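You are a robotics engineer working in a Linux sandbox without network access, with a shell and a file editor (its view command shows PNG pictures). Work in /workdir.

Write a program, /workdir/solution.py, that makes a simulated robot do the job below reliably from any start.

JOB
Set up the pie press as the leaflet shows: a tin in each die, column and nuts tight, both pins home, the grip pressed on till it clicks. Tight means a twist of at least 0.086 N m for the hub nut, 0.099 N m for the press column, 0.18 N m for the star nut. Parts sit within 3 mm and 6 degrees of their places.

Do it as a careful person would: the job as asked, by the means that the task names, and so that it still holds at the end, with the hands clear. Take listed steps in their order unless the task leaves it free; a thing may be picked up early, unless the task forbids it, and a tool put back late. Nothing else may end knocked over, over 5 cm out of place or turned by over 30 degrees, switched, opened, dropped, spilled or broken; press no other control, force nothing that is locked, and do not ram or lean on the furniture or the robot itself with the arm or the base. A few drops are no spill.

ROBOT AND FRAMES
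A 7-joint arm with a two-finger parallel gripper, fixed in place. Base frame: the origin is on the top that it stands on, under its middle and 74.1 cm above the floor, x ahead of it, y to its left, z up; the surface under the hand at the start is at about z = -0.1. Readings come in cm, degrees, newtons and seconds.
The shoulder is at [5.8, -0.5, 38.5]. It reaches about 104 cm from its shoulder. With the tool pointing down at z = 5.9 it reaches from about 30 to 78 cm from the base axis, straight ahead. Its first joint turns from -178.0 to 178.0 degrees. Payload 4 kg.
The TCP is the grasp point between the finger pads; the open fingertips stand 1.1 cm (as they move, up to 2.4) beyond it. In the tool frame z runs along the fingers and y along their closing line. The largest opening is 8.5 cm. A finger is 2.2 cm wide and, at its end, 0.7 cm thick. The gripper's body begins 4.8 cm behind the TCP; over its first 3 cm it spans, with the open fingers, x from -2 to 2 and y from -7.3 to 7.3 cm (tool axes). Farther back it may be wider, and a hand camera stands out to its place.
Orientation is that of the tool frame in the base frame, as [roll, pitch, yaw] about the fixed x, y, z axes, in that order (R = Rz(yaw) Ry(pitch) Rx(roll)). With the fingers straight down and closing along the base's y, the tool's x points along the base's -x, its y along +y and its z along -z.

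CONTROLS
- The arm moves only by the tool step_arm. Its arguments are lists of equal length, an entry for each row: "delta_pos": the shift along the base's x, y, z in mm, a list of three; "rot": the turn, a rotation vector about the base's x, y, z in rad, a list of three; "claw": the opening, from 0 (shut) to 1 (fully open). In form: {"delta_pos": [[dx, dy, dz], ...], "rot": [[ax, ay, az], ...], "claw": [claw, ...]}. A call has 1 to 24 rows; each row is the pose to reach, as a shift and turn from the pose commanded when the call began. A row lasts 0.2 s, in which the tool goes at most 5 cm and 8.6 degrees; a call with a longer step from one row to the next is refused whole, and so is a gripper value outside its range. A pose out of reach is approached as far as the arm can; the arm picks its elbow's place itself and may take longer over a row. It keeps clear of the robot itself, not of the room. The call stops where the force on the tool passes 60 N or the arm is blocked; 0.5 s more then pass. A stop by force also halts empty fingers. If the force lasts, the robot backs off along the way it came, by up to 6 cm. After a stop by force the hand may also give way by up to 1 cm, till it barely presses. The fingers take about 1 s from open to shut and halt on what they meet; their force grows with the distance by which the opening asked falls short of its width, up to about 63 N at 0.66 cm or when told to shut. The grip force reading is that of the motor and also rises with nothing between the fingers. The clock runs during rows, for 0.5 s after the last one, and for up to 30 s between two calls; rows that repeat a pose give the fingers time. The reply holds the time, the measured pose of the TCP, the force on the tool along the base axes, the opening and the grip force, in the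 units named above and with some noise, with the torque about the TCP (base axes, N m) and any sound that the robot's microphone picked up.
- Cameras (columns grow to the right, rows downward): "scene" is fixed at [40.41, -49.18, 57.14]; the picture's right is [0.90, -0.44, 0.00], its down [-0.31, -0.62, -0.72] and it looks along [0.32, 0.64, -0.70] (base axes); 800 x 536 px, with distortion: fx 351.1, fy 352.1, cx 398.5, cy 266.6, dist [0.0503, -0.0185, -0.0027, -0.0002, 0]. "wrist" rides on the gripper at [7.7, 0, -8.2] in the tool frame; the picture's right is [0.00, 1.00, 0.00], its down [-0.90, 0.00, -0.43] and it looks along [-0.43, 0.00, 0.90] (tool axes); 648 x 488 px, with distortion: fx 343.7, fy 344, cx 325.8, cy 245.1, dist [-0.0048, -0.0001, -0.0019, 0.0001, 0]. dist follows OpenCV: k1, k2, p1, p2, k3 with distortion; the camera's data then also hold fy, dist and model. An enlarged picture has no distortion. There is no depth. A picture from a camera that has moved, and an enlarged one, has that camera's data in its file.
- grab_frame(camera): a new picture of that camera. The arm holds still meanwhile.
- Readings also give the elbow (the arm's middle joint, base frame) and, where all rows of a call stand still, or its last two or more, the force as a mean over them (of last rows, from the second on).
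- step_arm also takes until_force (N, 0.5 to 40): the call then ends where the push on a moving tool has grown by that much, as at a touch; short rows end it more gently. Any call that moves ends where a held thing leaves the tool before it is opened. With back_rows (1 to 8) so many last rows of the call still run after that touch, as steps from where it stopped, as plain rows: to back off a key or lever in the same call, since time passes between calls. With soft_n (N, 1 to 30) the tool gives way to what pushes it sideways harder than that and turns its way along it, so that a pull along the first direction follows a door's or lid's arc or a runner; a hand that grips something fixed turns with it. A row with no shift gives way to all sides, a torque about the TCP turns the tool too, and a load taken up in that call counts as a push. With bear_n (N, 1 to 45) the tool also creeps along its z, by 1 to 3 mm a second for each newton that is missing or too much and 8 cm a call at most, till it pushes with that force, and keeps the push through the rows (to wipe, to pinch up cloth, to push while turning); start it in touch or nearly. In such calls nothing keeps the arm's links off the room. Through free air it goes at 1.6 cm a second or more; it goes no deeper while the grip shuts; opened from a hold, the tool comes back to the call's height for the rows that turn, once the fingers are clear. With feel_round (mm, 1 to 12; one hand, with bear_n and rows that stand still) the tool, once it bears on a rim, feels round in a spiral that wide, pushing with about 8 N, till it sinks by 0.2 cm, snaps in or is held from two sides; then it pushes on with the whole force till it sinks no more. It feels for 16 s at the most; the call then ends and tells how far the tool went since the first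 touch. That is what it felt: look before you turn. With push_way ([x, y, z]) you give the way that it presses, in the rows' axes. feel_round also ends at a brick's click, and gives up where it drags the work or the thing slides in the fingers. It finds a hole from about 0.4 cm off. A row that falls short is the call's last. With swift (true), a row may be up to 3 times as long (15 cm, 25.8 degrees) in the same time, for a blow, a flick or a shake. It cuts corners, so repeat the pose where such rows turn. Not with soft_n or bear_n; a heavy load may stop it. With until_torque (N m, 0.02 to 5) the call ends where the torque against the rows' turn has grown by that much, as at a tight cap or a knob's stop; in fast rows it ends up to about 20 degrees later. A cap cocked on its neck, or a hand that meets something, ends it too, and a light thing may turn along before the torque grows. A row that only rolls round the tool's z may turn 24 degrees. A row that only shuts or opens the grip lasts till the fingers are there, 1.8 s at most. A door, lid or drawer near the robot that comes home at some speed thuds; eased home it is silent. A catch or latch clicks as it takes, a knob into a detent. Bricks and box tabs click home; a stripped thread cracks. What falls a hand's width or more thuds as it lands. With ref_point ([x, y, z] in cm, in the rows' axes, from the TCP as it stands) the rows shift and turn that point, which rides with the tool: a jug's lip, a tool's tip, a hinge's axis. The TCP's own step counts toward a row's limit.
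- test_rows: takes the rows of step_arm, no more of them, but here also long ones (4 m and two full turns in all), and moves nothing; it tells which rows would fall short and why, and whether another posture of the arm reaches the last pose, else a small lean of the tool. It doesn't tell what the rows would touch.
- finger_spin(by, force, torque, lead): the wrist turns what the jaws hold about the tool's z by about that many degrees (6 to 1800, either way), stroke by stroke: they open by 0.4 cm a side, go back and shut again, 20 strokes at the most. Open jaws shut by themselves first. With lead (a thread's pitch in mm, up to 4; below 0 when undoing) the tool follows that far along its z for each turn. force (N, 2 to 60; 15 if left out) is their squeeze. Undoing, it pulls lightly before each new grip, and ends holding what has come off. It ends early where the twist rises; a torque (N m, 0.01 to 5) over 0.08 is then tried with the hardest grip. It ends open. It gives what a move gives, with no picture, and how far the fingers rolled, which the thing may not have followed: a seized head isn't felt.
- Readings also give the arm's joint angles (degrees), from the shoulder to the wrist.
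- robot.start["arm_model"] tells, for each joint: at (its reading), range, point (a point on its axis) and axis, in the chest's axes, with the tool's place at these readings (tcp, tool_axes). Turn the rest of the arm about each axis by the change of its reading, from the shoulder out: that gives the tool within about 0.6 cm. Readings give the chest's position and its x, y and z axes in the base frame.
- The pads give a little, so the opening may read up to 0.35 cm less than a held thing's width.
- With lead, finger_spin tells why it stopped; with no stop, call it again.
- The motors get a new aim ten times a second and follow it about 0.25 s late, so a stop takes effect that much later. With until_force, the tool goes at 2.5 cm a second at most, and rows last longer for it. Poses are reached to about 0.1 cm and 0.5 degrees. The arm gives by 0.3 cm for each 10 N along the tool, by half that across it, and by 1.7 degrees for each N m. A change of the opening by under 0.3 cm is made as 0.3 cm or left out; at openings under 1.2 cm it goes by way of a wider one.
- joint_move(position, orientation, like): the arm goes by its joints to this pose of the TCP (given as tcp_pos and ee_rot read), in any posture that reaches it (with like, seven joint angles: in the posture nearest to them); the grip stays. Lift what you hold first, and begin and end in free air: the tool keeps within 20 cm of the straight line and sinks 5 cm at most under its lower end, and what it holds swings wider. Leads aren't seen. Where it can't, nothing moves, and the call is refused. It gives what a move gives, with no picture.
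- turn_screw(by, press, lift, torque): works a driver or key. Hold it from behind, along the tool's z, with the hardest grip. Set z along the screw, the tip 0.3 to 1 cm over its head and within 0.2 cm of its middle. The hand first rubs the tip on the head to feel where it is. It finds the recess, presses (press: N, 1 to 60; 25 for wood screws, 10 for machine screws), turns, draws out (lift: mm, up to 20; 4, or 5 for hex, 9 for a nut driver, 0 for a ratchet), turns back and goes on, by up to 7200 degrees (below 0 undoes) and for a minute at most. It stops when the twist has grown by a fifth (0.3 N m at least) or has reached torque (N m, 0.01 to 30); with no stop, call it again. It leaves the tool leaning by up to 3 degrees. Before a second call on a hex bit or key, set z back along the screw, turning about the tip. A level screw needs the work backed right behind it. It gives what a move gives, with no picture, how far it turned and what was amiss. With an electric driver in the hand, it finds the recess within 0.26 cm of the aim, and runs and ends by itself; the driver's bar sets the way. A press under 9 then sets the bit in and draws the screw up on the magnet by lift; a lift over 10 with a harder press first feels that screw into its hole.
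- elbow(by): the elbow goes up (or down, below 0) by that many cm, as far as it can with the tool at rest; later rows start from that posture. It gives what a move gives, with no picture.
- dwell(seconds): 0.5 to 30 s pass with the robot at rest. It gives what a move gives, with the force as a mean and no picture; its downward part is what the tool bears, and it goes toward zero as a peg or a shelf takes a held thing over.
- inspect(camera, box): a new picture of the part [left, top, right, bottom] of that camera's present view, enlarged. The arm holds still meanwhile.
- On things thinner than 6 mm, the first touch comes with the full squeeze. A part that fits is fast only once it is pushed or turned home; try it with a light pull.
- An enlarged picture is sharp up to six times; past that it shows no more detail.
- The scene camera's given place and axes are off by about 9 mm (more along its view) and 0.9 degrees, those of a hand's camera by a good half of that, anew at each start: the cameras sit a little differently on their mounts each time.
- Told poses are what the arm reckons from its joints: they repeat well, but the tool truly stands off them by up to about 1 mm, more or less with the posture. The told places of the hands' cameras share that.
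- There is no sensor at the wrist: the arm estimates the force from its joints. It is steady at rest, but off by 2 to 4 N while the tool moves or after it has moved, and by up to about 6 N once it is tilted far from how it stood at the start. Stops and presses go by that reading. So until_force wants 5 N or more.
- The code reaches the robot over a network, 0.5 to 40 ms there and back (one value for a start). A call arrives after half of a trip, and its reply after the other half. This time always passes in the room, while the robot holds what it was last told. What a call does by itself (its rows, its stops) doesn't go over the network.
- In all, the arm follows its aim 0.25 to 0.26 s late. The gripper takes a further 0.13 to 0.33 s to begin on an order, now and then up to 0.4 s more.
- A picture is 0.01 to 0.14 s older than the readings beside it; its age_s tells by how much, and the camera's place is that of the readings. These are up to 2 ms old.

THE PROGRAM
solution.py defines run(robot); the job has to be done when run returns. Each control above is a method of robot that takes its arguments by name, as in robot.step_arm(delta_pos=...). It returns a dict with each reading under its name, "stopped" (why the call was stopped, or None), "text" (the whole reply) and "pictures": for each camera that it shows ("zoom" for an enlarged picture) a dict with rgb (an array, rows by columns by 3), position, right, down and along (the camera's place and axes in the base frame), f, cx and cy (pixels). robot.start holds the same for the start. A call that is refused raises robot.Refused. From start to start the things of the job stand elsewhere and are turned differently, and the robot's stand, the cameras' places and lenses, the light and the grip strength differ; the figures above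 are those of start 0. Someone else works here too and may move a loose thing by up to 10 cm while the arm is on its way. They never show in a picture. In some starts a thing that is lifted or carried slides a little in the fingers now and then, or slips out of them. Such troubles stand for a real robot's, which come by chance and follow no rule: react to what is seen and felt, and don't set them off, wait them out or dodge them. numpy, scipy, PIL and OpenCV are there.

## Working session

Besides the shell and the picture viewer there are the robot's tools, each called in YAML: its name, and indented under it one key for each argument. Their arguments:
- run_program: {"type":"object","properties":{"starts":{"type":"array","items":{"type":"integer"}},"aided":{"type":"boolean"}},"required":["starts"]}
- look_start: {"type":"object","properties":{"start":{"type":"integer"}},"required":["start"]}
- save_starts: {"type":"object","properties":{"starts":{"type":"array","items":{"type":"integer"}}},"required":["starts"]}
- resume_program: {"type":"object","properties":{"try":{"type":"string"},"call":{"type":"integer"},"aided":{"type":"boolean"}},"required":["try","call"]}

Start 0 reads:
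t: 0.0
tcp_pos: [54.1, 5.22, 31.77]
ee_rot: [-180.0, 0.1, 180.0]
force: [0.0, 0.0, 0.0]
torque: [0.0, 0.0, 0.0]
width: 8.53
grasp_force: 0.1
joint angles: [-26.1, 39.8, -57.2, 85.1, 34.1, 73.7, 145.4]
elbow: [29.4, -12.41, 71.2]
chest position: [-0.01, -0.01, 38.48]
chest axes: [[1.0, -0.0001, 0.0], [0.0001, 1.0, 0.0], [0.0, 0.0, 1.0]]
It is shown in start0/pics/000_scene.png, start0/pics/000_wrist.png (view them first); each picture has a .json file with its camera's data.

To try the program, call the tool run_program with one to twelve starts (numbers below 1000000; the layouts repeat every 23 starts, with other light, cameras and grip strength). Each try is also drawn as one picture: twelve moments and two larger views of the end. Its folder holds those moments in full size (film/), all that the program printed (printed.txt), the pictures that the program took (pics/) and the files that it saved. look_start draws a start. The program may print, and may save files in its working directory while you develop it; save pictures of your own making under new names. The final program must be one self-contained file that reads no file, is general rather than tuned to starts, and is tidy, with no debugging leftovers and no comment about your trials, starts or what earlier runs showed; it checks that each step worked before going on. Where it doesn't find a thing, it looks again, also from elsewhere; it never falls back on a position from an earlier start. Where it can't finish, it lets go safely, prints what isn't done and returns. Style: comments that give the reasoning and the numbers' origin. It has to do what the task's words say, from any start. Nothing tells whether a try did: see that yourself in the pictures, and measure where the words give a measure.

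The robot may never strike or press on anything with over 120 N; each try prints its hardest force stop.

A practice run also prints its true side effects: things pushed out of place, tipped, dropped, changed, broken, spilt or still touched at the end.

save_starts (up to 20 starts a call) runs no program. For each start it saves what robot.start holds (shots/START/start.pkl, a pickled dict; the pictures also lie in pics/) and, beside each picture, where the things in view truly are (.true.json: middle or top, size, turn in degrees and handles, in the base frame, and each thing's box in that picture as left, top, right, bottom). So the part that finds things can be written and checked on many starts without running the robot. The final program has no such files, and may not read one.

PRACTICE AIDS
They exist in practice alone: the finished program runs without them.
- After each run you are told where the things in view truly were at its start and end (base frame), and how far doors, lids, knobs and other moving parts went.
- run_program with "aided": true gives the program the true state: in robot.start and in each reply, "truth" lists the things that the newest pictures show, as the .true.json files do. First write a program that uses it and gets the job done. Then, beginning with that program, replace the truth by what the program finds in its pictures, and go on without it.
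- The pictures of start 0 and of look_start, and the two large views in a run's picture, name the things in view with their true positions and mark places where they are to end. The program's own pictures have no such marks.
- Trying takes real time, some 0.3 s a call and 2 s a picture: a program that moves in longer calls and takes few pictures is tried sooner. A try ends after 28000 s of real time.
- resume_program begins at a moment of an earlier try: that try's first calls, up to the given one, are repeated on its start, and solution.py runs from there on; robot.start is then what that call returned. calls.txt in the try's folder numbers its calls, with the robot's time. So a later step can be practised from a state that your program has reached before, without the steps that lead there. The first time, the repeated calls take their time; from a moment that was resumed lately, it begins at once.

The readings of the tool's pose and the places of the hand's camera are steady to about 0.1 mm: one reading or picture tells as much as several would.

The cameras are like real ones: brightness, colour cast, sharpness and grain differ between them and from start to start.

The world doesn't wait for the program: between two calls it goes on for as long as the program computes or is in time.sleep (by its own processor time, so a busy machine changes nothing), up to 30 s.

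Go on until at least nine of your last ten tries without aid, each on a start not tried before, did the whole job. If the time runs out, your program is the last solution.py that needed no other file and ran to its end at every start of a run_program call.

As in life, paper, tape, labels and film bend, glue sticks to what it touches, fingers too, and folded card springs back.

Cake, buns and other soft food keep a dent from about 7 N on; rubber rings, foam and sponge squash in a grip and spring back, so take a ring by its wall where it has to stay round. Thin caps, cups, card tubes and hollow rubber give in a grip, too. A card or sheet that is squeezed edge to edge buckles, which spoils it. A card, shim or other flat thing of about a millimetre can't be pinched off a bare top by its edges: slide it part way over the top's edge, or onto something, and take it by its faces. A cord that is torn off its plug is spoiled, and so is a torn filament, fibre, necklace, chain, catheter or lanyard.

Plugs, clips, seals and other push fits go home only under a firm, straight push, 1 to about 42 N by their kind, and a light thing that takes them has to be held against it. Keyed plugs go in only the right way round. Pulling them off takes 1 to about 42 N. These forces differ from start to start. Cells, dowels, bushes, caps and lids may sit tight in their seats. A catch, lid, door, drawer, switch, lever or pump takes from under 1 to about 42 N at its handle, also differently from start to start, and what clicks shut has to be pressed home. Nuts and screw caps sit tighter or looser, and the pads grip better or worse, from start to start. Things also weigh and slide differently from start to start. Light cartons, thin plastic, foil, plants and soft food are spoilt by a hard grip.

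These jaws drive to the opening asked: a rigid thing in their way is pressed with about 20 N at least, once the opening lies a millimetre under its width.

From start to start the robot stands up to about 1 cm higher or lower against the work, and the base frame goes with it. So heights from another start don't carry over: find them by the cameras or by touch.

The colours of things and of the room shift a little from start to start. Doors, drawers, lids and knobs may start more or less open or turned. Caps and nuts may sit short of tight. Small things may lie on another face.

```bash
cd /workdir; ls -laR . | head -50; cat start0/pics/*.json; nproc; free -g; python3 -V
```

```text
.:
total 16
drwxr-xr-x  4 agent agent 4096 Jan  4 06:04 .
drwxr-xr-x 22 root  root  4096 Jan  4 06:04 ..
drwxr-xr-x  2 agent agent 4096 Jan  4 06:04 pics
drwxr-xr-x  3 agent agent 4096 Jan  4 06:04 start0

./pics:
total 8
drwxr-xr-x 2 agent agent 4096 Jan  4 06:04 .
drwxr-xr-x 4 agent agent 4096 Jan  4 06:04 ..

./start0:
total 12
drwxr-xr-x 3 agent agent 4096 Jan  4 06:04 .
drwxr-xr-x 4 agent agent 4096 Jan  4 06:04 ..
drwxr-xr-x 2 agent agent 4096 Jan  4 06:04 pics

./start0/pics:
total 1160
drwxr-xr-x 2 agent agent   4096 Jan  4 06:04 .
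drwxr-xr-x 3 agent agent   4096 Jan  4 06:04 ..
-rw-r--r-- 1 agent agent    275 Jan  1  1970 000_scene.json
-rw-r--r-- 1 agent agent 674883 Jan  1  1970 000_scene.png
-rw-r--r-- 1 agent agent    272 Jan  1  1970 000_wrist.json
-rw-r--r-- 1 agent agent 495172 Jan  1  1970 000_wrist.png
{"position": [40.41, -49.18, 57.14], "right": [0.8968, -0.4424, 0.0], "down": [-0.3079, -0.6243, -0.718], "along": [0.3176, 0.6439, -0.6961], "f": 351.1, "cx": 398.5, "cy": 266.6, "fy": 352.1, "dist": [0.0503, -0.0185, -0.0027, -0.0002, 0], "model": "radial", "age_s": 0.119}{"position": [46.25, 5.13, 39.82], "right": [-0.0005, 1.0, -0.0001], "down": [0.9024, 0.0004, 0.4308], "along": [0.4308, 0.0001, -0.9024], "f": 343.7, "cx": 325.8, "cy": 245.1, "fy": 344.0, "dist": [-0.0048, -0.0001, -0.0019, 0.0001, 0], "model": "radial", "age_s": 0.131}2
               total        used        free      shared  buff/cache   available
Mem:               3           0           3           0           0           3
Swap:              0           0           0
Python 3.13.15
```

View /workdir/start0/pics/000_scene.png

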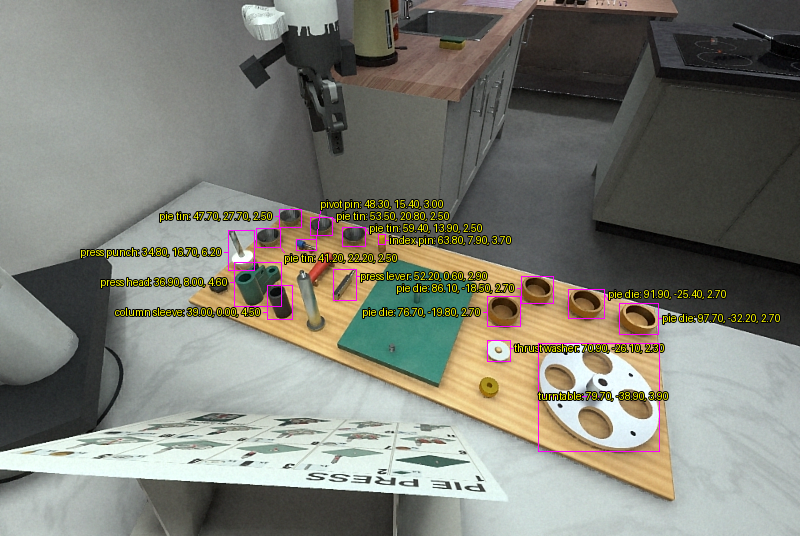

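View /workdir/start0/pics/000_wrist.png

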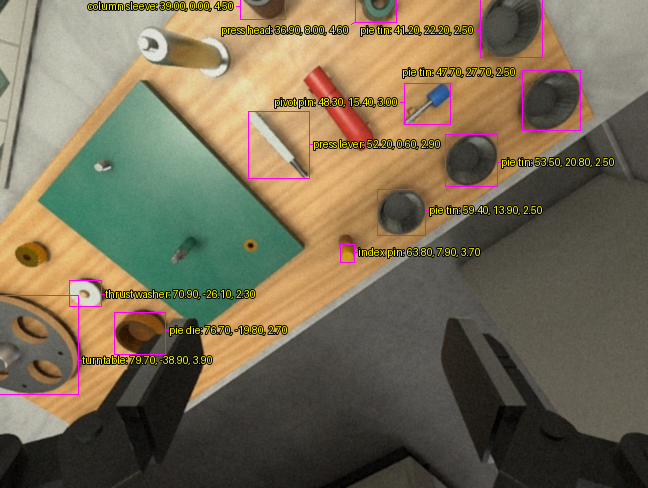

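save_starts:
  starts: [0,1,2,3,4,5,6,7,8,9,10,11,12,13,14,15,16,17,18,19]

```text
shots/0: start.pkl, pics/000_scene.true.json, pics/000_wrist.true.json
shots/1: start.pkl, pics/000_scene.true.json, pics/000_wrist.true.json
shots/2: start.pkl, pics/000_scene.true.json, pics/000_wrist.true.json
start 3: the simulator could not run this start; take another
shots/4: start.pkl, pics/000_scene.true.json, pics/000_wrist.true.json
shots/5: start.pkl, pics/000_scene.true.json, pics/000_wrist.true.json
shots/6: start.pkl, pics/000_scene.true.json, pics/000_wrist.true.json
shots/7: start.pkl, pics/000_scene.true.json, pics/000_wrist.true.json
shots/8: start.pkl, pics/000_scene.true.json, pics/000_wrist.true.json
shots/9: start.pkl, pics/000_scene.true.json, pics/000_wrist.true.json
shots/10: start.pkl, pics/000_scene.true.json, pics/000_wrist.true.json
shots/11: start.pkl, pics/000_scene.true.json, pics/000_wrist.true.json
shots/12: start.pkl, pics/000_scene.true.json, pics/000_wrist.true.json
shots/13: start.pkl, pics/000_scene.true.json, pics/000_wrist.true.json
shots/14: start.pkl, pics/000_scene.true.json, pics/000_wrist.true.json
shots/15: start.pkl, pics/000_scene.true.json, pics/000_wrist.true.json
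shots/16: start.pkl, pics/000_scene.true.json, pics/000_wrist.true.json
shots/17: start.pkl, pics/000_scene.true.json, pics/000_wrist.true.json
shots/18: start.pkl, pics/000_scene.true.json, pics/000_wrist.true.json
shots/19: start.pkl, pics/000_scene.true.json, pics/000_wrist.true.json
```

look_start:
  start: 1

```text
t: 0.0
tcp_pos: [34.55, 41.24, 26.8]
ee_rot: [180.0, 0.0, -180.0]
force: [0.0, 0.0, 0.0]
torque: [0.0, 0.0, 0.0]
width: 8.53
grasp_force: 0.1
joint angles: [50.0, 33.7, -8.2, 87.0, 5.2, 59.8, 120.4]
elbow: [21.41, 17.48, 73.58]
chest position: [-0.0, 0.01, 38.47]
chest axes: [[1.0, 0.0, 0.0], [0.0, 1.0, 0.0], [0.0, 0.0, 1.0]]
pictures: runs/002_start1/pics/000_scene.png, runs/002_start1/pics/000_wrist.png
```

View /workdir/runs/002_start1/pics/000_scene.png

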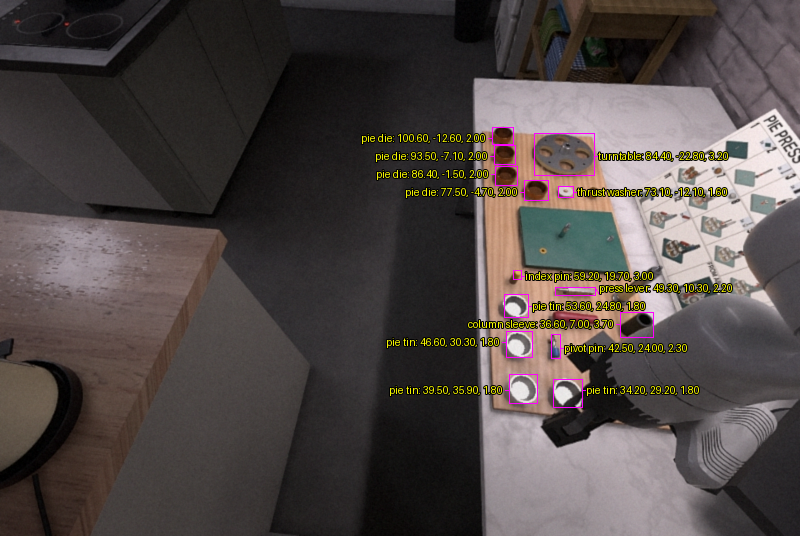

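View /workdir/runs/002_start1/pics/000_wrist.png

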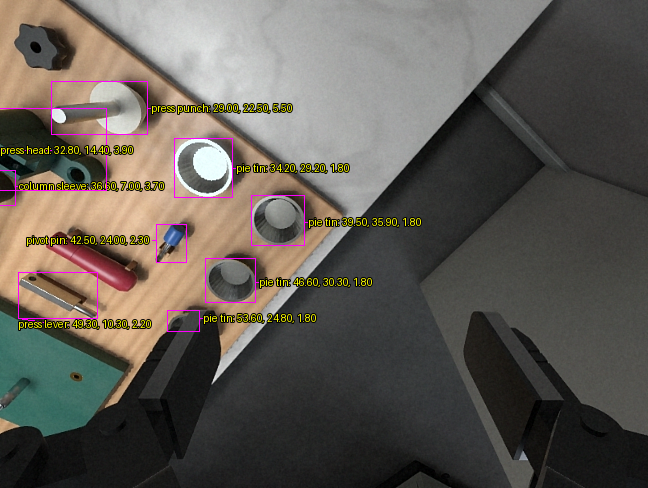

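```bash
cd /workdir; ls -R shots/0; cat shots/0/pics/000_scene.true.json; echo; cat shots/0/pics/000_wrist.true.json; python3 -c "
import pickle
d=pickle.load(open('shots/0/start.pkl','rb'))
for k,v in d.items():
    if k=='pictures':
        for c,p in v.items(): print(c,{a:(b if a!='rgb' else b.shape) for a,b in p.items()})
    else: print(k,v)
"
```

```text
shots/0:
pics
start.pkl

shots/0/pics:
000_scene.json
000_scene.png
000_scene.true.json
000_wrist.json
000_wrist.png
000_wrist.true.json
{"time_s": 0.0, "things": [{"name": "thrust washer", "centre": [70.9, -26.1, 2.3], "size": [4.0, 4.0, 0.3], "yaw": 130.0, "tilt": 0, "foot_top_z": [2.2, 2.5], "box": [487, 340, 510, 361]}, {"name": "turntable", "centre": [79.7, -38.9, 3.9], "size": [17.0, 17.0, 3.5], "yaw": 130.0, "tilt": 0, "foot_top_z": [2.2, 5.7], "box": [538, 343, 659, 451]}, {"name": "index pin", "centre": [63.8, 7.9, 3.7], "size": [1.6, 1.6, 4.2], "yaw": 130.0, "tilt": 0, "foot_top_z": [1.6, 5.8], "box": [378, 234, 385, 244]}, {"name": "pie die", "centre": [97.7, -32.2, 2.7], "size": [5.9, 5.8, 2.7], "yaw": 130.0, "tilt": 0, "foot_top_z": [1.4, 4.1], "box": [619, 303, 658, 334]}, {"name": "pie tin", "centre": [47.7, 27.7, 2.5], "size": [5.1, 4.8, 2.2], "yaw": 130.0, "tilt": 0, "foot_top_z": [1.4, 3.6], "box": [279, 209, 301, 227]}, {"name": "pie die", "centre": [91.9, -25.4, 2.7], "size": [5.9, 5.8, 2.7], "yaw": 130.0, "tilt": 0, "foot_top_z": [1.4, 4.1], "box": [568, 289, 604, 318]}, {"name": "pie tin", "centre": [53.5, 20.8, 2.5], "size": [5.1, 4.8, 2.2], "yaw": 130.0, "tilt": 0, "foot_top_z": [1.4, 3.6], "box": [310, 217, 332, 235]}, {"name": "pie die", "centre": [86.1, -18.5, 2.7], "size": [5.9, 5.8, 2.7], "yaw": 130.0, "tilt": 0, "foot_top_z": [1.4, 4.1], "box": [521, 276, 553, 303]}, {"name": "pie tin",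 "centre": [59.4, 13.9, 2.5], "size": [5.1, 4.8, 2.2], "yaw": 130.0, "tilt": 0, "foot_top_z": [1.4, 3.6], "box": [342, 227, 365, 246]}, {"name": "pie die", "centre": [76.7, -19.8, 2.7], "size": [5.9, 5.8, 2.7], "yaw": 130.0, "tilt": 0, "foot_top_z": [1.4, 4.1], "box": [487, 296, 520, 326]}, {"name": "pie tin", "centre": [41.2, 22.2, 2.5], "size": [5.1, 4.8, 2.2], "yaw": 130.0, "tilt": 0, "foot_top_z": [1.4, 3.6], "box": [256, 228, 280, 247]}, {"name": "column sleeve", "centre": [39.0, 0.0, 4.5], "size": [3.2, 3.0, 6.2], "yaw": 130.0, "tilt": 0, "foot_top_z": [1.4, 7.5], "box": [267, 285, 292, 319]}, {"name": "press punch", "centre": [34.8, 16.7, 6.2], "size": [4.3, 4.3, 9.6], "yaw": 130.0, "tilt": 0, "foot_top_z": [1.4, 11.0], "box": [228, 230, 254, 270]}, {"name": "press head", "centre": [36.9, 8.0, 4.6], "size": [3.6, 9.5, 6.4], "yaw": 130.0, "tilt": 0, "foot_top_z": [1.4, 7.8], "box": [234, 262, 281, 306]}, {"name": "press lever", "centre": [52.2, 0.6, 2.9], "size": [1.0, 1.4, 8.3], "yaw": 130.0, "tilt": 90, "foot_top_z": [2.2, 3.6], "box": [333, 269, 356, 300]}, {"name": "pivot pin", "centre": [48.3, 15.4, 3.0], "size": [1.6, 1.6, 5.0], "yaw": 20.0, "tilt": 90, "foot_top_z": [2.2, 3.8], "box": [296, 239, 316, 250]}]}
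{"time_s": 0.0, "things": [{"name": "thrust washer", "centre": [70.9, -26.1, 2.3], "size": [4.0, 4.0, 0.3], "yaw": 130.0, "tilt": 0, "foot_top_z": [2.2, 2.5], "box": [69, 280, 101, 306]}, {"name": "turntable", "centre": [79.7, -38.9, 3.9], "size": [17.0, 17.0, 3.5], "yaw": 130.0, "tilt": 0, "foot_top_z": [2.2, 5.7], "box": [-3, 295, 78, 394]}, {"name": "index pin", "centre": [63.8, 7.9, 3.7], "size": [1.6, 1.6, 4.2], "yaw": 130.0, "tilt": 0, "foot_top_z": [1.6, 5.8], "box": [340, 244, 354, 262]}, {"name": "pie die", "centre": [97.7, -32.2, 2.7], "size": [5.9, 5.8, 2.7], "yaw": 130.0, "tilt": 0, "foot_top_z": [1.4, 4.1]}, {"name": "pie tin", "centre": [47.7, 27.7, 2.5], "size": [5.1, 4.8, 2.2], "yaw": 130.0, "tilt": 0, "foot_top_z": [1.4, 3.6], "box": [522, 70, 580, 130]}, {"name": "pie die", "centre": [91.9, -25.4, 2.7], "size": [5.9, 5.8, 2.7], "yaw": 130.0, "tilt": 0, "foot_top_z": [1.4, 4.1]}, {"name": "pie tin", "centre": [53.5, 20.8, 2.5], "size": [5.1, 4.8, 2.2], "yaw": 130.0, "tilt": 0, "foot_top_z": [1.4, 3.6], "box": [445, 134, 497, 186]}, {"name": "pie die", "centre": [86.1, -18.5, 2.7], "size": [5.9, 5.8, 2.7], "yaw": 130.0, "tilt": 0, "foot_top_z": [1.4, 4.1]}, {"name": "pie tin", "centre": [59.4, 13.9, 2.5], "size": [5.1, 4.8, 2.2], "yaw": 130.0, "tilt": 0, "foot_top_z": [1.4, 3.6], "box": [377, 189, 425, 235]}, {"name": "pie die", "centre": [76.7, -19.8, 2.7], "size": [5.9, 5.8, 2.7], "yaw": 130.0, "tilt": 0, "foot_top_z": [1.4, 4.1], "box": [114, 312, 165, 354]}, {"name": "pie tin", "centre": [41.2, 22.2, 2.5], "size": [5.1, 4.8, 2.2], "yaw": 130.0, "tilt": 0, "foot_top_z": [1.4, 3.6], "box": [480, -4, 542, 57]}, {"name": "column sleeve", "centre": [39.0, 0.0, 4.5], "size": [3.2, 3.0, 6.2], "yaw": 130.0, "tilt": 0, "foot_top_z": [1.4, 7.5], "box": [240, -5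, 285, 19]}, {"name": "press punch", "centre": [34.8, 16.7, 6.2], "size": [4.3, 4.3, 9.6], "yaw": 130.0, "tilt": 0, "foot_top_z": [1.4, 11.0]}, {"name": "press head", "centre": [36.9, 8.0, 4.6], "size": [3.6, 9.5, 6.4], "yaw": 130.0, "tilt": 0, "foot_top_z": [1.4, 7.8], "box": [355, -5, 396, 22]}, {"name": "press lever", "centre": [52.2, 0.6, 2.9], "size": [1.0, 1.4, 8.3], "yaw": 130.0, "tilt": 90, "foot_top_z": [2.2, 3.6], "box": [248, 111, 309, 178]}, {"name": "pivot pin", "centre": [48.3, 15.4, 3.0], "size": [1.6, 1.6, 5.0], "yaw": 20.0, "tilt": 90, "foot_top_z": [2.2, 3.8], "box": [404, 83, 450, 124]}]}stopped None
text t: 0.0
tcp_pos: [54.1, 5.22, 31.77]
ee_rot: [-180.0, 0.1, 180.0]
force: [0.0, 0.0, 0.0]
torque: [0.0, 0.0, 0.0]
width: 8.53
grasp_force: 0.1
joint angles: [-26.1, 39.8, -57.2, 85.1, 34.1, 73.7, 145.4]
elbow: [29.4, -12.41, 71.2]
chest position: [-0.01, -0.01, 38.48]
chest axes: [[1.0, -0.0001, 0.0], [0.0001, 1.0, 0.0], [0.0, 0.0, 1.0]]
t 0.0
tcp_pos [54.1, 5.22, 31.77]
ee_rot [-180.0, 0.1, 180.0]
force [0.0, 0.0, 0.0]
torque [0.0, 0.0, 0.0]
width 8.53
grasp_force 0.1
joint angles [-26.1, 39.8, -57.2, 85.1, 34.1, 73.7, 145.4]
elbow [29.4, -12.41, 71.2]
chest position [-0.01, -0.01, 38.48]
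chest axes [[1.0, -0.0001, 0.0], [0.0001, 1.0, 0.0], [0.0, 0.0, 1.0]]
scene {'position': array([ 40.41, -49.18,  57.14]), 'right': array([ 0.8968, -0.4424,  0.    ]), 'down': array([-0.3079, -0.6243, -0.718 ]), 'along': array([ 0.3176,  0.6439, -0.6961]), 'f': 351.1, 'cx': 398.5, 'cy': 266.6, 'fy': 352.1, 'dist': array([ 0.0503, -0.0185, -0.0027, -0.0002,  0.    ]), 'model': 'radial', 'age_s': 0.119, 'rgb': (536, 800, 3)}
wrist {'position': array([46.25,  5.13, 39.82]), 'right': array([-5.e-04,  1.e+00, -1.e-04]), 'down': array([9.024e-01, 4.000e-04, 4.308e-01]), 'along': array([ 4.308e-01,  1.000e-04, -9.024e-01]), 'f': 343.7, 'cx': 325.8, 'cy': 245.1, 'fy': 344.0, 'dist': array([-0.0048, -0.0001, -0.0019,  0.0001,  0.    ]), 'model': 'radial', 'age_s': 0.131, 'rgb': (488, 648, 3)}
arm_model {'at': [-26.14, 39.78, -57.19, 85.06, 34.1, 73.71, 145.41], 'range': [[-175.0, 175.0], [-126.0, 126.0], [-175.0, 175.0], [2.0, 145.0], [-175.0, 175.0], [-117.0, 117.0], [-175.0, 175.0]], 'point': [[6.0, 0.0, -12.83], [5.76, -0.48, 0.0], [17.57, -6.99, 16.17], [29.43, -12.42, 32.68], [45.7, -0.58, 27.21], [54.06, 5.2, 24.25], [54.08, 5.22, 7.5]], 'axis': [[0.0, 0.0, 1.0], [0.4406, 0.8977, 0.0], [-0.5743, 0.2819, -0.7686], [-0.3411, 0.7711, 0.5377], [-0.7908, -0.5446, 0.2793], [-0.5673, 0.8235, -0.0007], [-0.0015, -0.0002, 1.0]], 'slides': [False, False, False, False, False, False, False], 'tcp': [54.1, 5.22, -6.7], 'tool_axes': [[-1.0, 0.0005, -0.0015], [0.0005, 1.0, 0.0002], [0.0015, 0.0002, -1.0]]}
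```

```bash
cd /workdir; mkdir -p tmp; cat > tmp/mont.py <<'E'
import pickle,glob,json,numpy as np,cv2
from PIL import Image
S=[s for s in range(23) if glob.glob(f'shots/{s}/start.pkl')]
for cam in ['scene','wrist']:
  for part in range(2):
    ims=[]
    for s in S[part*12:part*12+12]:
        d=pickle.load(open(f'shots/{s}/start.pkl','rb'))
        im=d['pictures'][cam]['rgb'].copy()
        im=cv2.resize(im,(600,402) if cam=='scene' else (540,406),interpolation=cv2.INTER_AREA)
        cv2.putText(im,str(s),(10,30),0,1,(255,255,0),2)
        ims.append(im)
    while len(ims)%3: ims.append(ims[0]*0)
    Image.fromarray(np.vstack([np.hstack(ims[i:i+3]) for i in range(0,len(ims),3)])).save(f'tmp/m_{cam}{part}.png')
for s in S:
    d=pickle.load(open(f'shots/{s}/start.pkl','rb'))
    t=json.load(open(f'shots/{s}/pics/000_scene.true.json'))['things']
    print(s,d['tcp_pos'],d['ee_rot'],d['pictures']['scene']['position'],[(x['name'],x['centre'],x['yaw']) for x in t if x['name'] in('turntable','press head')])
E
python3 tmp/mont.py
```

```text
0 [54.1, 5.22, 31.77] [-180.0, 0.1, 180.0] [ 40.41 -49.18  57.14] [('turntable', [79.7, -38.9, 3.9], 130.0), ('press head', [36.9, 8.0, 4.6], 130.0)]
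1 [34.55, 41.24, 26.8] [180.0, 0.0, -180.0] [40.57 64.63 72.21] [('turntable', [84.4, -22.8, 3.2], 142.0), ('press head', [32.8, 14.4, 3.9], 142.0)]
2 [40.51, 36.19, 30.44] [-180.0, -0.1, 179.9] [40.6  64.37 56.73] [('turntable', [85.5, -24.3, 3.6], 140.0), ('press head', [35.1, 14.4, 4.2], 140.0)]
4 [53.53, -24.79, 28.89] [-180.0, -0.1, -179.9] [39.88 63.99 57.21] [('turntable', [84.8, -27.5, 3.9], 137.0), ('press head', [36.8, 14.2, 4.5], 137.0)]
5 [52.94, 2.01, 32.65] [180.0, 0.1, 179.9] [40.29 64.08 56.57] [('turntable', [85.1, -21.6, 3.3], 140.0), ('press head', [34.8, 17.2, 4.0], 140.0)]
6 [45.29, 33.53, 27.69] [-180.0, 0.0, -180.0] [39.86 64.15 56.31] [('turntable', [85.1, -24.4, 3.2], 141.0), ('press head', [34.4, 13.8, 3.8], 141.0)]
7 [36.51, -34.59, 30.35] [180.0, 0.0, -180.0] [39.89 49.11 57.05] [('turntable', [78.5, -37.1, 3.9], 131.0), ('press head', [34.7, 8.9, 4.5], 131.0)]
8 [51.46, 18.66, 25.92] [-180.0, 0.0, 180.0] [ 40.53 -49.35  73.03] [('turntable', [81.7, -29.4, 3.9], 136.0), ('press head', [34.0, 12.7, 4.5], 136.0)]
9 [45.19, 30.21, 27.37] [-180.0, 0.0, -180.0] [ 40.63 -49.42  73.08] [('turntable', [82.1, -27.3, 3.9], 138.0), ('press head', [33.3, 13.3, 4.6], 138.0)]
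10 [45.97, 1.54, 34.34] [180.0, 0.1, 179.9] [39.77 49.27 72.92] [('turntable', [80.4, -36.1, 3.8], 131.0), ('press head', [36.7, 10.1, 4.5], 131.0)]
11 [47.67, 20.89, 28.27] [-180.0, 0.0, -179.9] [ 40.   -49.16  57.11] [('turntable', [79.3, -39.9, 4.0], 129.0), ('press head', [37.8, 8.2, 4.6], 129.0)]
12 [45.68, -24.25, 36.38] [-180.0, 0.0, -180.0] [40.52 49.19 57.04] [('turntable', [82.3, -34.7, 3.8], 133.0), ('press head', [37.6, 10.4, 4.4], 133.0)]
13 [39.43, 38.78, 30.82] [180.0, 0.0, 180.0] [ 40.73 -49.39  72.38] [('turntable', [81.8, -33.3, 3.1], 134.0), ('press head', [35.8, 10.5, 3.8], 134.0)]
14 [53.77, -8.16, 35.69] [-179.9, 0.0, 180.0] [40.52 49.36 72.83] [('turntable', [79.5, -33.6, 3.7], 133.0), ('press head', [34.4, 11.1, 4.4], 133.0)]
15 [46.86, -2.93, 32.58] [180.0, 0.1, 180.0] [ 40.26 -49.08  56.78] [('turntable', [82.6, -29.9, 3.5], 136.0), ('press head', [35.4, 12.5, 4.2], 136.0)]
16 [51.85, 27.08, 26.96] [-180.0, 0.0, -180.0] [ 40.6  -49.2   56.69] [('turntable', [79.1, -36.3, 3.4], 132.0), ('press head', [34.7, 9.1, 4.0], 132.0)]
17 [49.42, 22.64, 31.56] [-180.0, 0.0, 180.0] [40.57 64.31 72.52] [('turntable', [84.9, -25.5, 3.3], 138.0), ('press head', [35.7, 14.8, 4.0], 138.0)]
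18 [39.94, 39.56, 30.73] [180.0, 0.0, -180.0] [ 40.47 -49.25  72.33] [('turntable', [78.9, -35.9, 3.2], 131.0), ('press head', [35.2, 10.2, 3.8], 131.0)]
19 [53.33, -10.38, 27.06] [-180.0, 0.0, -179.9] [39.75 49.15 56.33] [('turntable', [84.4, -23.2, 3.2], 140.0), ('press head', [34.4, 16.1, 3.8], 140.0)]
```

save_starts:
  starts: [20,21,22,26]

```text
shots/20: start.pkl, pics/000_scene.true.json, pics/000_wrist.true.json
shots/21: start.pkl, pics/000_scene.true.json, pics/000_wrist.true.json
shots/22: start.pkl, pics/000_scene.true.json, pics/000_wrist.true.json
shots/26: start.pkl, pics/000_scene.true.json, pics/000_wrist.true.json
```

```bash
cd /workdir; python3 tmp/mont.py | tail -4
```

```text
19 [53.33, -10.38, 27.06] [-180.0, 0.0, -179.9] [39.75 49.15 56.33] [('turntable', [84.4, -23.2, 3.2], 140.0), ('press head', [34.4, 16.1, 3.8], 140.0)]
20 [33.73, 27.59, 33.05] [180.0, 0.1, -179.9] [40.26 49.25 56.44] [('turntable', [82.3, -28.1, 3.3], 137.0), ('press head', [33.9, 13.2, 4.0], 137.0)]
21 [56.6, -9.05, 31.48] [-180.0, 0.1, 179.9] [40.33 49.2  56.77] [('turntable', [84.9, -27.2, 3.6], 138.0), ('press head', [36.3, 13.7, 4.3], 138.0)]
22 [38.15, -29.93, 29.74] [180.0, 0.0, 180.0] [40.08 49.07 56.52] [('turntable', [80.0, -32.3, 3.3], 134.0), ('press head', [33.7, 11.2, 3.9], 134.0)]
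```

View /workdir/tmp/m_scene0.png

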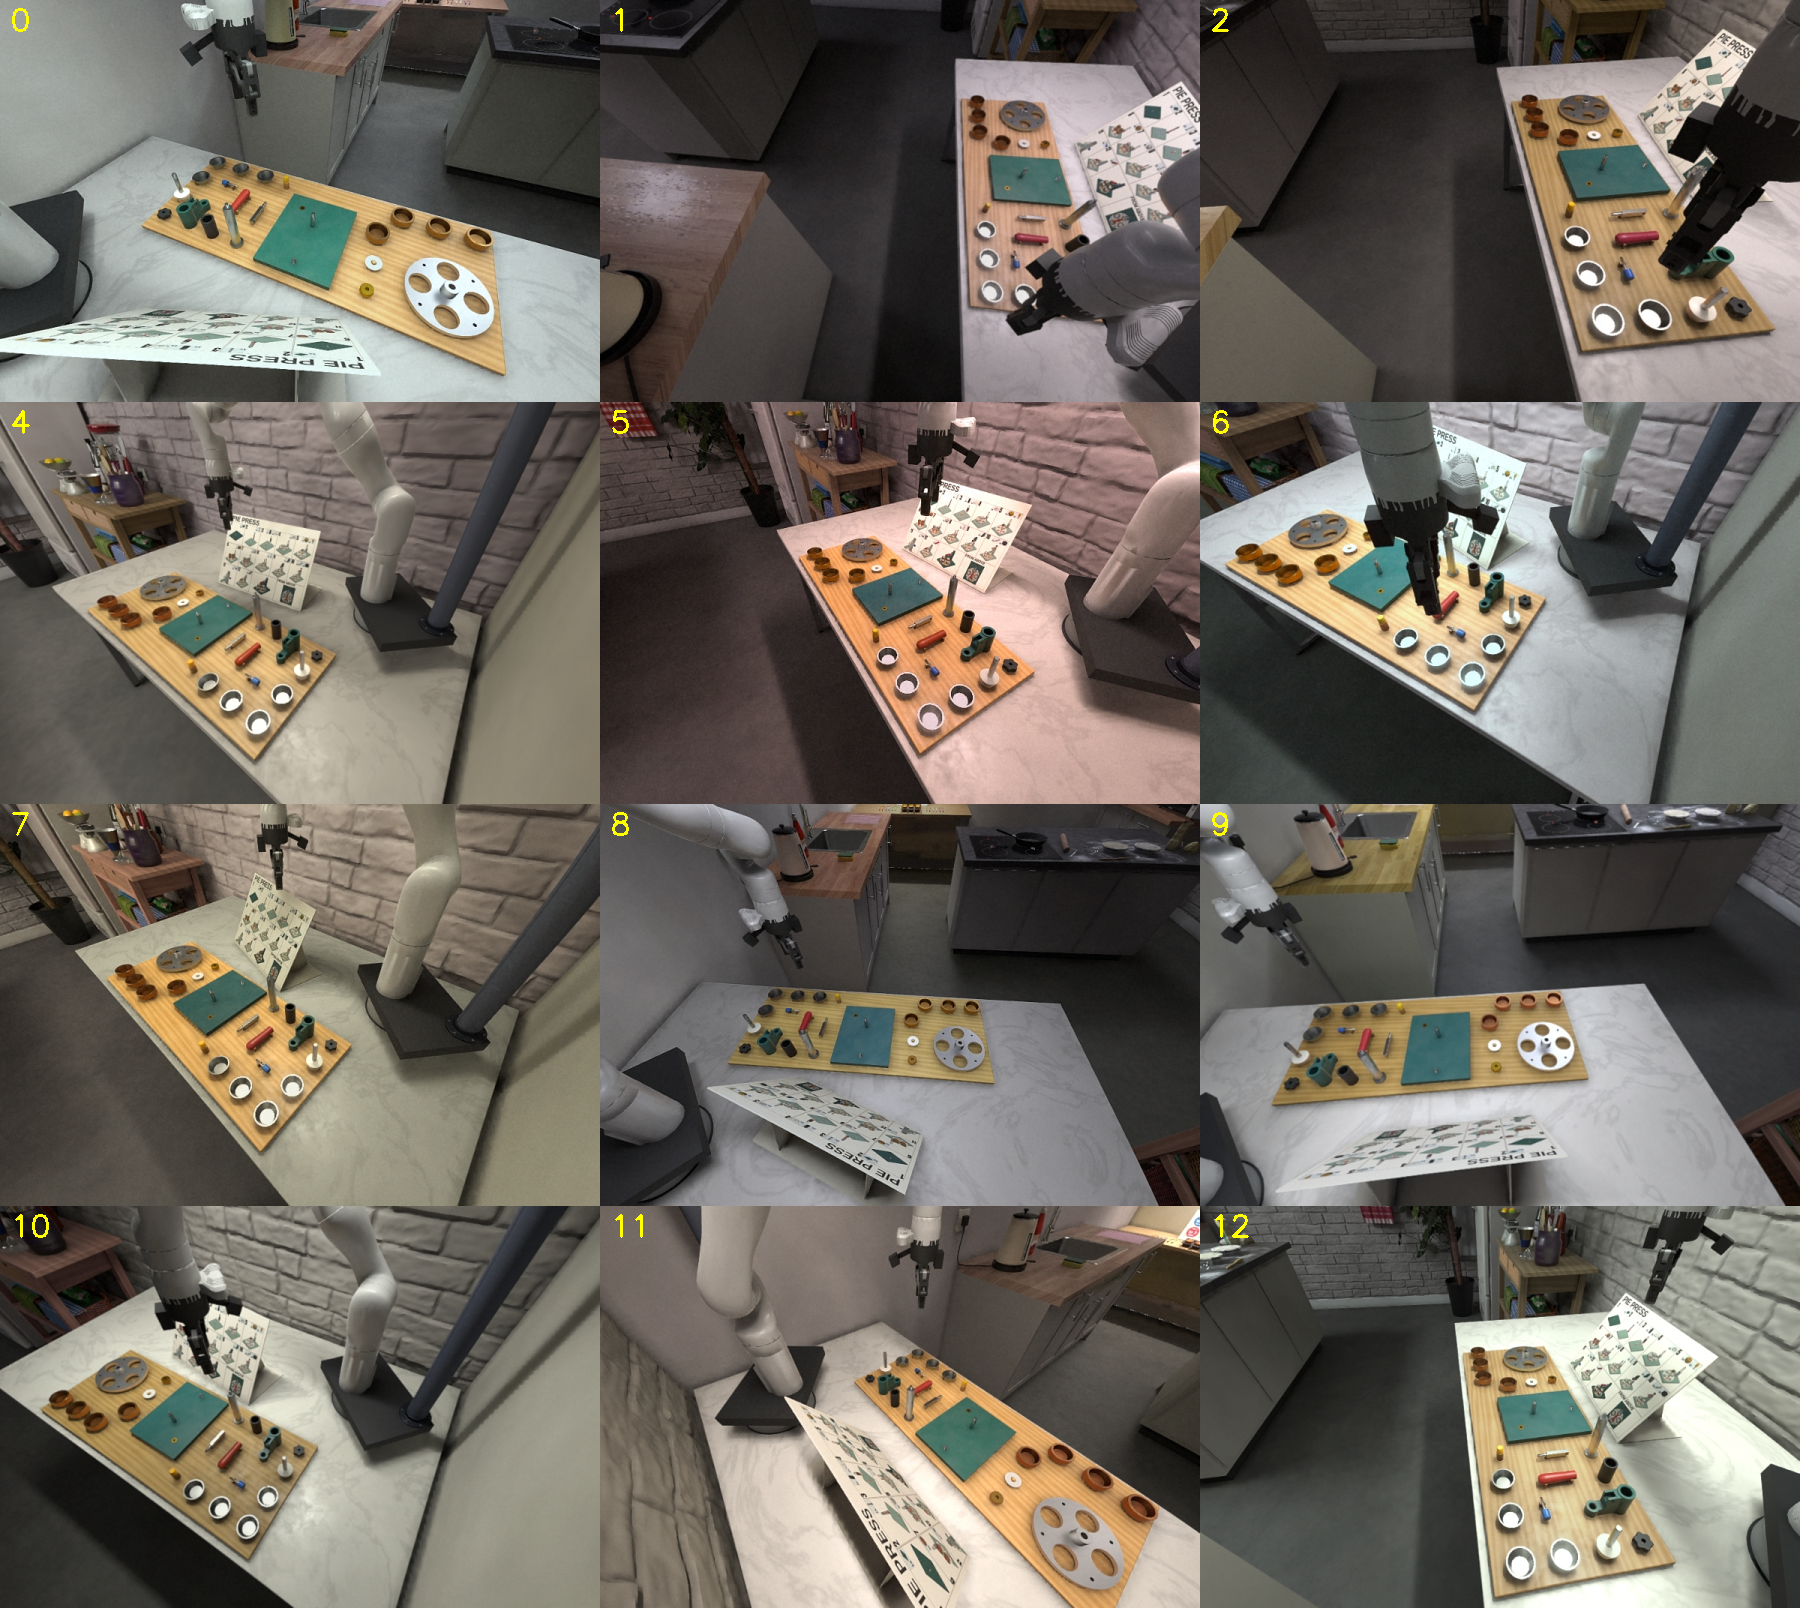

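```bash
cd /workdir; cat > solution.py <<'E'
import numpy as np, json
from PIL import Image
def run(robot):
    print([k for k in robot.start])
    print(json.dumps(robot.start.get('truth'))[:6000])
    print([m for m in dir(robot) if not m.startswith('_')])
    r=robot.step_arm(delta_pos=[[0,40*i,0] for i in range(1,6)],rot=[[0,0,0]]*5,claw=[1]*5)
    print(r['text']); print(r.keys(), r['pictures'].keys())
    for i,b in enumerate([[400,95,585,260],[405,100,500,180],[480,115,580,195],[405,160,500,240],[470,175,570,255]]):
        r=robot.inspect(camera='scene',box=b)
        print(r['text']); print({k:(v if k!='rgb' else v.shape) for k,v in r['pictures']['zoom'].items()})
E
```

```text
(no output)
```

run_program:
  starts: [5]
  aided: true

```text
start 5: the program ran to its end; ended at 2 s after 6 calls; force stops 0; side effects: none; picture: runs/004_start5/film.png
truly, at the start (base frame, cm): thrust washer middle [74.2, -10.5, 1.7], turned 140.0 degrees; turntable middle [85.1, -21.6, 3.3], turned 140.0 degrees; index pin middle [61.3, 21.7, 3.1], turned 140.0 degrees; pie die middle [101.6, -11.9, 2.1], turned 140.0 degrees; pie tin middle [42.0, 38.4, 1.9], turned 140.0 degrees; pie die middle [94.7, -6.1, 2.1], turned 140.0 degrees; pie tin middle [49.0, 32.7, 1.9], turned 140.0 degrees; pie die middle [87.8, -0.4, 2.1], turned 140.0 degrees; pie tin middle [55.9, 26.9, 1.9], turned 140.0 degrees; pie die middle [78.8, -3.3, 2.1], turned 140.0 degrees; pie tin middle [36.6, 31.9, 1.9], turned 140.0 degrees; column sleeve middle [38.3, 9.7, 3.8], turned 140.0 degrees; press punch middle [31.2, 25.4, 5.6], turned 140.0 degrees; press head middle [34.8, 17.2, 4.0], turned 140.0 degrees; press lever middle [51.1, 12.6, 2.3], turned 140.0 degrees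; pivot pin middle [44.7, 26.5, 2.4], turned 30.0 degrees
truly, at the end (base frame, cm): thrust washer middle [74.2, -10.5, 1.7], turned 140.0 degrees; turntable middle [85.1, -21.6, 3.3], turned 140.0 degrees; index pin middle [61.3, 21.7, 3.1], turned 140.0 degrees; pie die middle [101.6, -11.9, 2.1], turned 140.0 degrees; pie tin middle [42.0, 38.4, 1.9], turned 140.0 degrees; pie die middle [94.7, -6.1, 2.1], turned 140.0 degrees; pie tin middle [49.0, 32.7, 1.9], turned 140.0 degrees; pie die middle [87.8, -0.4, 2.1], turned 140.0 degrees; pie tin middle [55.9, 26.9, 1.9], turned 140.0 degrees; pie die middle [78.8, -3.3, 2.1], turned 140.0 degrees; pie tin middle [36.6, 31.9, 1.9], turned 140.0 degrees; column sleeve middle [38.3, 9.7, 3.8], turned 140.0 degrees; press punch middle [31.2, 25.4, 5.6], turned 140.0 degrees; press head middle [34.8, 17.2, 4.0], turned 140.0 degrees; press lever middle [51.1, 12.6, 2.3], turned 140.0 degrees; pivot pin middle [44.7, 26.5, 2.4], turned 30.0 degrees
 17.2, 4.0], "size": [3.6, 9.5, 6.4], "yaw": 140.0, "tilt": 0, "foot_top_z": [0.8, 7.2]}, {"name": "press lever", "centre": [51.1, 12.6, 2.3], "size": [1.0, 1.4, 8.3], "yaw": 140.0, "tilt": 90, "foot_top_z": [1.6, 3.0]}, {"name": "pivot pin", "centre": [44.7, 26.5, 2.4], "size": [1.6, 1.6, 5.0], "yaw": 30.0, "tilt": 90, "foot_top_z": [1.6, 3.2]}]
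['Refused', 'start']
t: 2.3
tcp_pos: [53.0, 21.97, 32.74]
ee_rot: [180.0, 0.1, 179.9]
force: [-1.4, -1.5, -0.3]
torque: [0.3, -0.3, -0.12]
width: 8.53
grasp_force: 0.0
joint angles: [-5.5, 45.6, -61.9, 76.3, 39.7, 80.7, 125.2]
elbow: [35.38, -3.7, 68.32]
joints allow a turn about the tool's z of: [360.0, -60.0]
chest position: [0.01, 0.01, 38.48]
chest axes: [[1.0, 0.0, 0.0], [0.0, 1.0, 0.0], [0.0, 0.0, 1.0]]
dict_keys(['stopped', 'text', 't', 'tcp_pos', 'ee_rot', 'force', 'torque', 'width', 'grasp_force', 'joint angles', 'elbow', "joints allow a turn about the tool's z of", 'chest position', 'chest axes', 'truth', 'pictures']) dict_keys([])
3.31 times; it has an f, cx and cy of its own
{'position': array([40.29, 64.08, 56.57]), 'right': array([-0.955 , -0.2966,  0.    ]), 'down': array([-0.196 ,  0.6311, -0.7505]), 'along': array([ 0.2226, -0.7168, -0.6608]), 'f': 1111.6, 'cx': 92.5, 'cy': 558.0, 'age_s': 0.061, 'rgb': (538, 800, 3)}
6.88 times; it has an f, cx and cy of its own
{'position': array([40.29, 64.08, 56.57]), 'right': array([-0.955 , -0.2966,  0.    ]), 'down': array([-0.196 ,  0.6311, -0.7505]), 'along': array([ 0.2226, -0.7168, -0.6608]), 'f': 2309.0, 'cx': 31.5, 'cy': 1125.8, 'age_s': 0.101, 'rgb': (538, 800, 3)}
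6.82 times; it has an f, cx and cy of its own
{'position': array([40.29, 64.08, 56.57]), 'right': array([-0.955 , -0.2966,  0.    ]), 'down': array([-0.196 ,  0.6311, -0.7505]), 'along': array([ 0.2226, -0.7168, -0.6608]), 'f': 2288.1, 'cx': -483.9, 'cy': 1015.1, 'age_s': 0.075, 'rgb': (538, 800, 3)}
6.79 times; it has an f, cx and cy of its own
{'position': array([40.29, 64.08, 56.57]), 'right': array([-0.955 , -0.2966,  0.    ]), 'down': array([-0.196 ,  0.6311, -0.7505]), 'along': array([ 0.2226, -0.7168, -0.6608]), 'f': 2279.0, 'cx': 34.9, 'cy': 716.4, 'age_s': 0.105, 'rgb': (538, 800, 3)}
6.77 times; it has an f, cx and cy of its own
{'position': array([40.29, 64.08, 56.57]), 'right': array([-0.955 , -0.2966,  0.    ]), 'down': array([-0.196 ,  0.6311, -0.7505]), 'along': array([ 0.2226, -0.7168, -0.6608]), 'f': 2272.1, 'cx': -414.3, 'cy': 613.3, 'age_s': 0.068, 'rgb': (538, 800, 3)}
```

```bash
cd /workdir; ls -R runs/004_start5; cat runs/004_start5/calls.txt
```

```text
runs/004_start5:
calls.txt
film
film.png
pics
printed.txt
solution.py

runs/004_start5/film:
00_0s.png
01_0s.png
02_0s.png
03_0s.png
04_0s.png
05_0s.png
06_2s.png
07_2s.png
08_2s.png
09_2s.png
10_2s.png
11_2s.png

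runs/004_start5/pics:
000_scene.json
000_scene.png
000_wrist.json
000_wrist.png
002_zoom.json
002_zoom.png
003_zoom.json
003_zoom.png
004_zoom.json
004_zoom.png
005_zoom.json
005_zoom.png
006_zoom.json
006_zoom.png
1 2.3 s step_arm
2 2.3 s inspect
3 2.4 s inspect
4 2.4 s inspect
5 2.4 s inspect
6 2.5 s inspect
```

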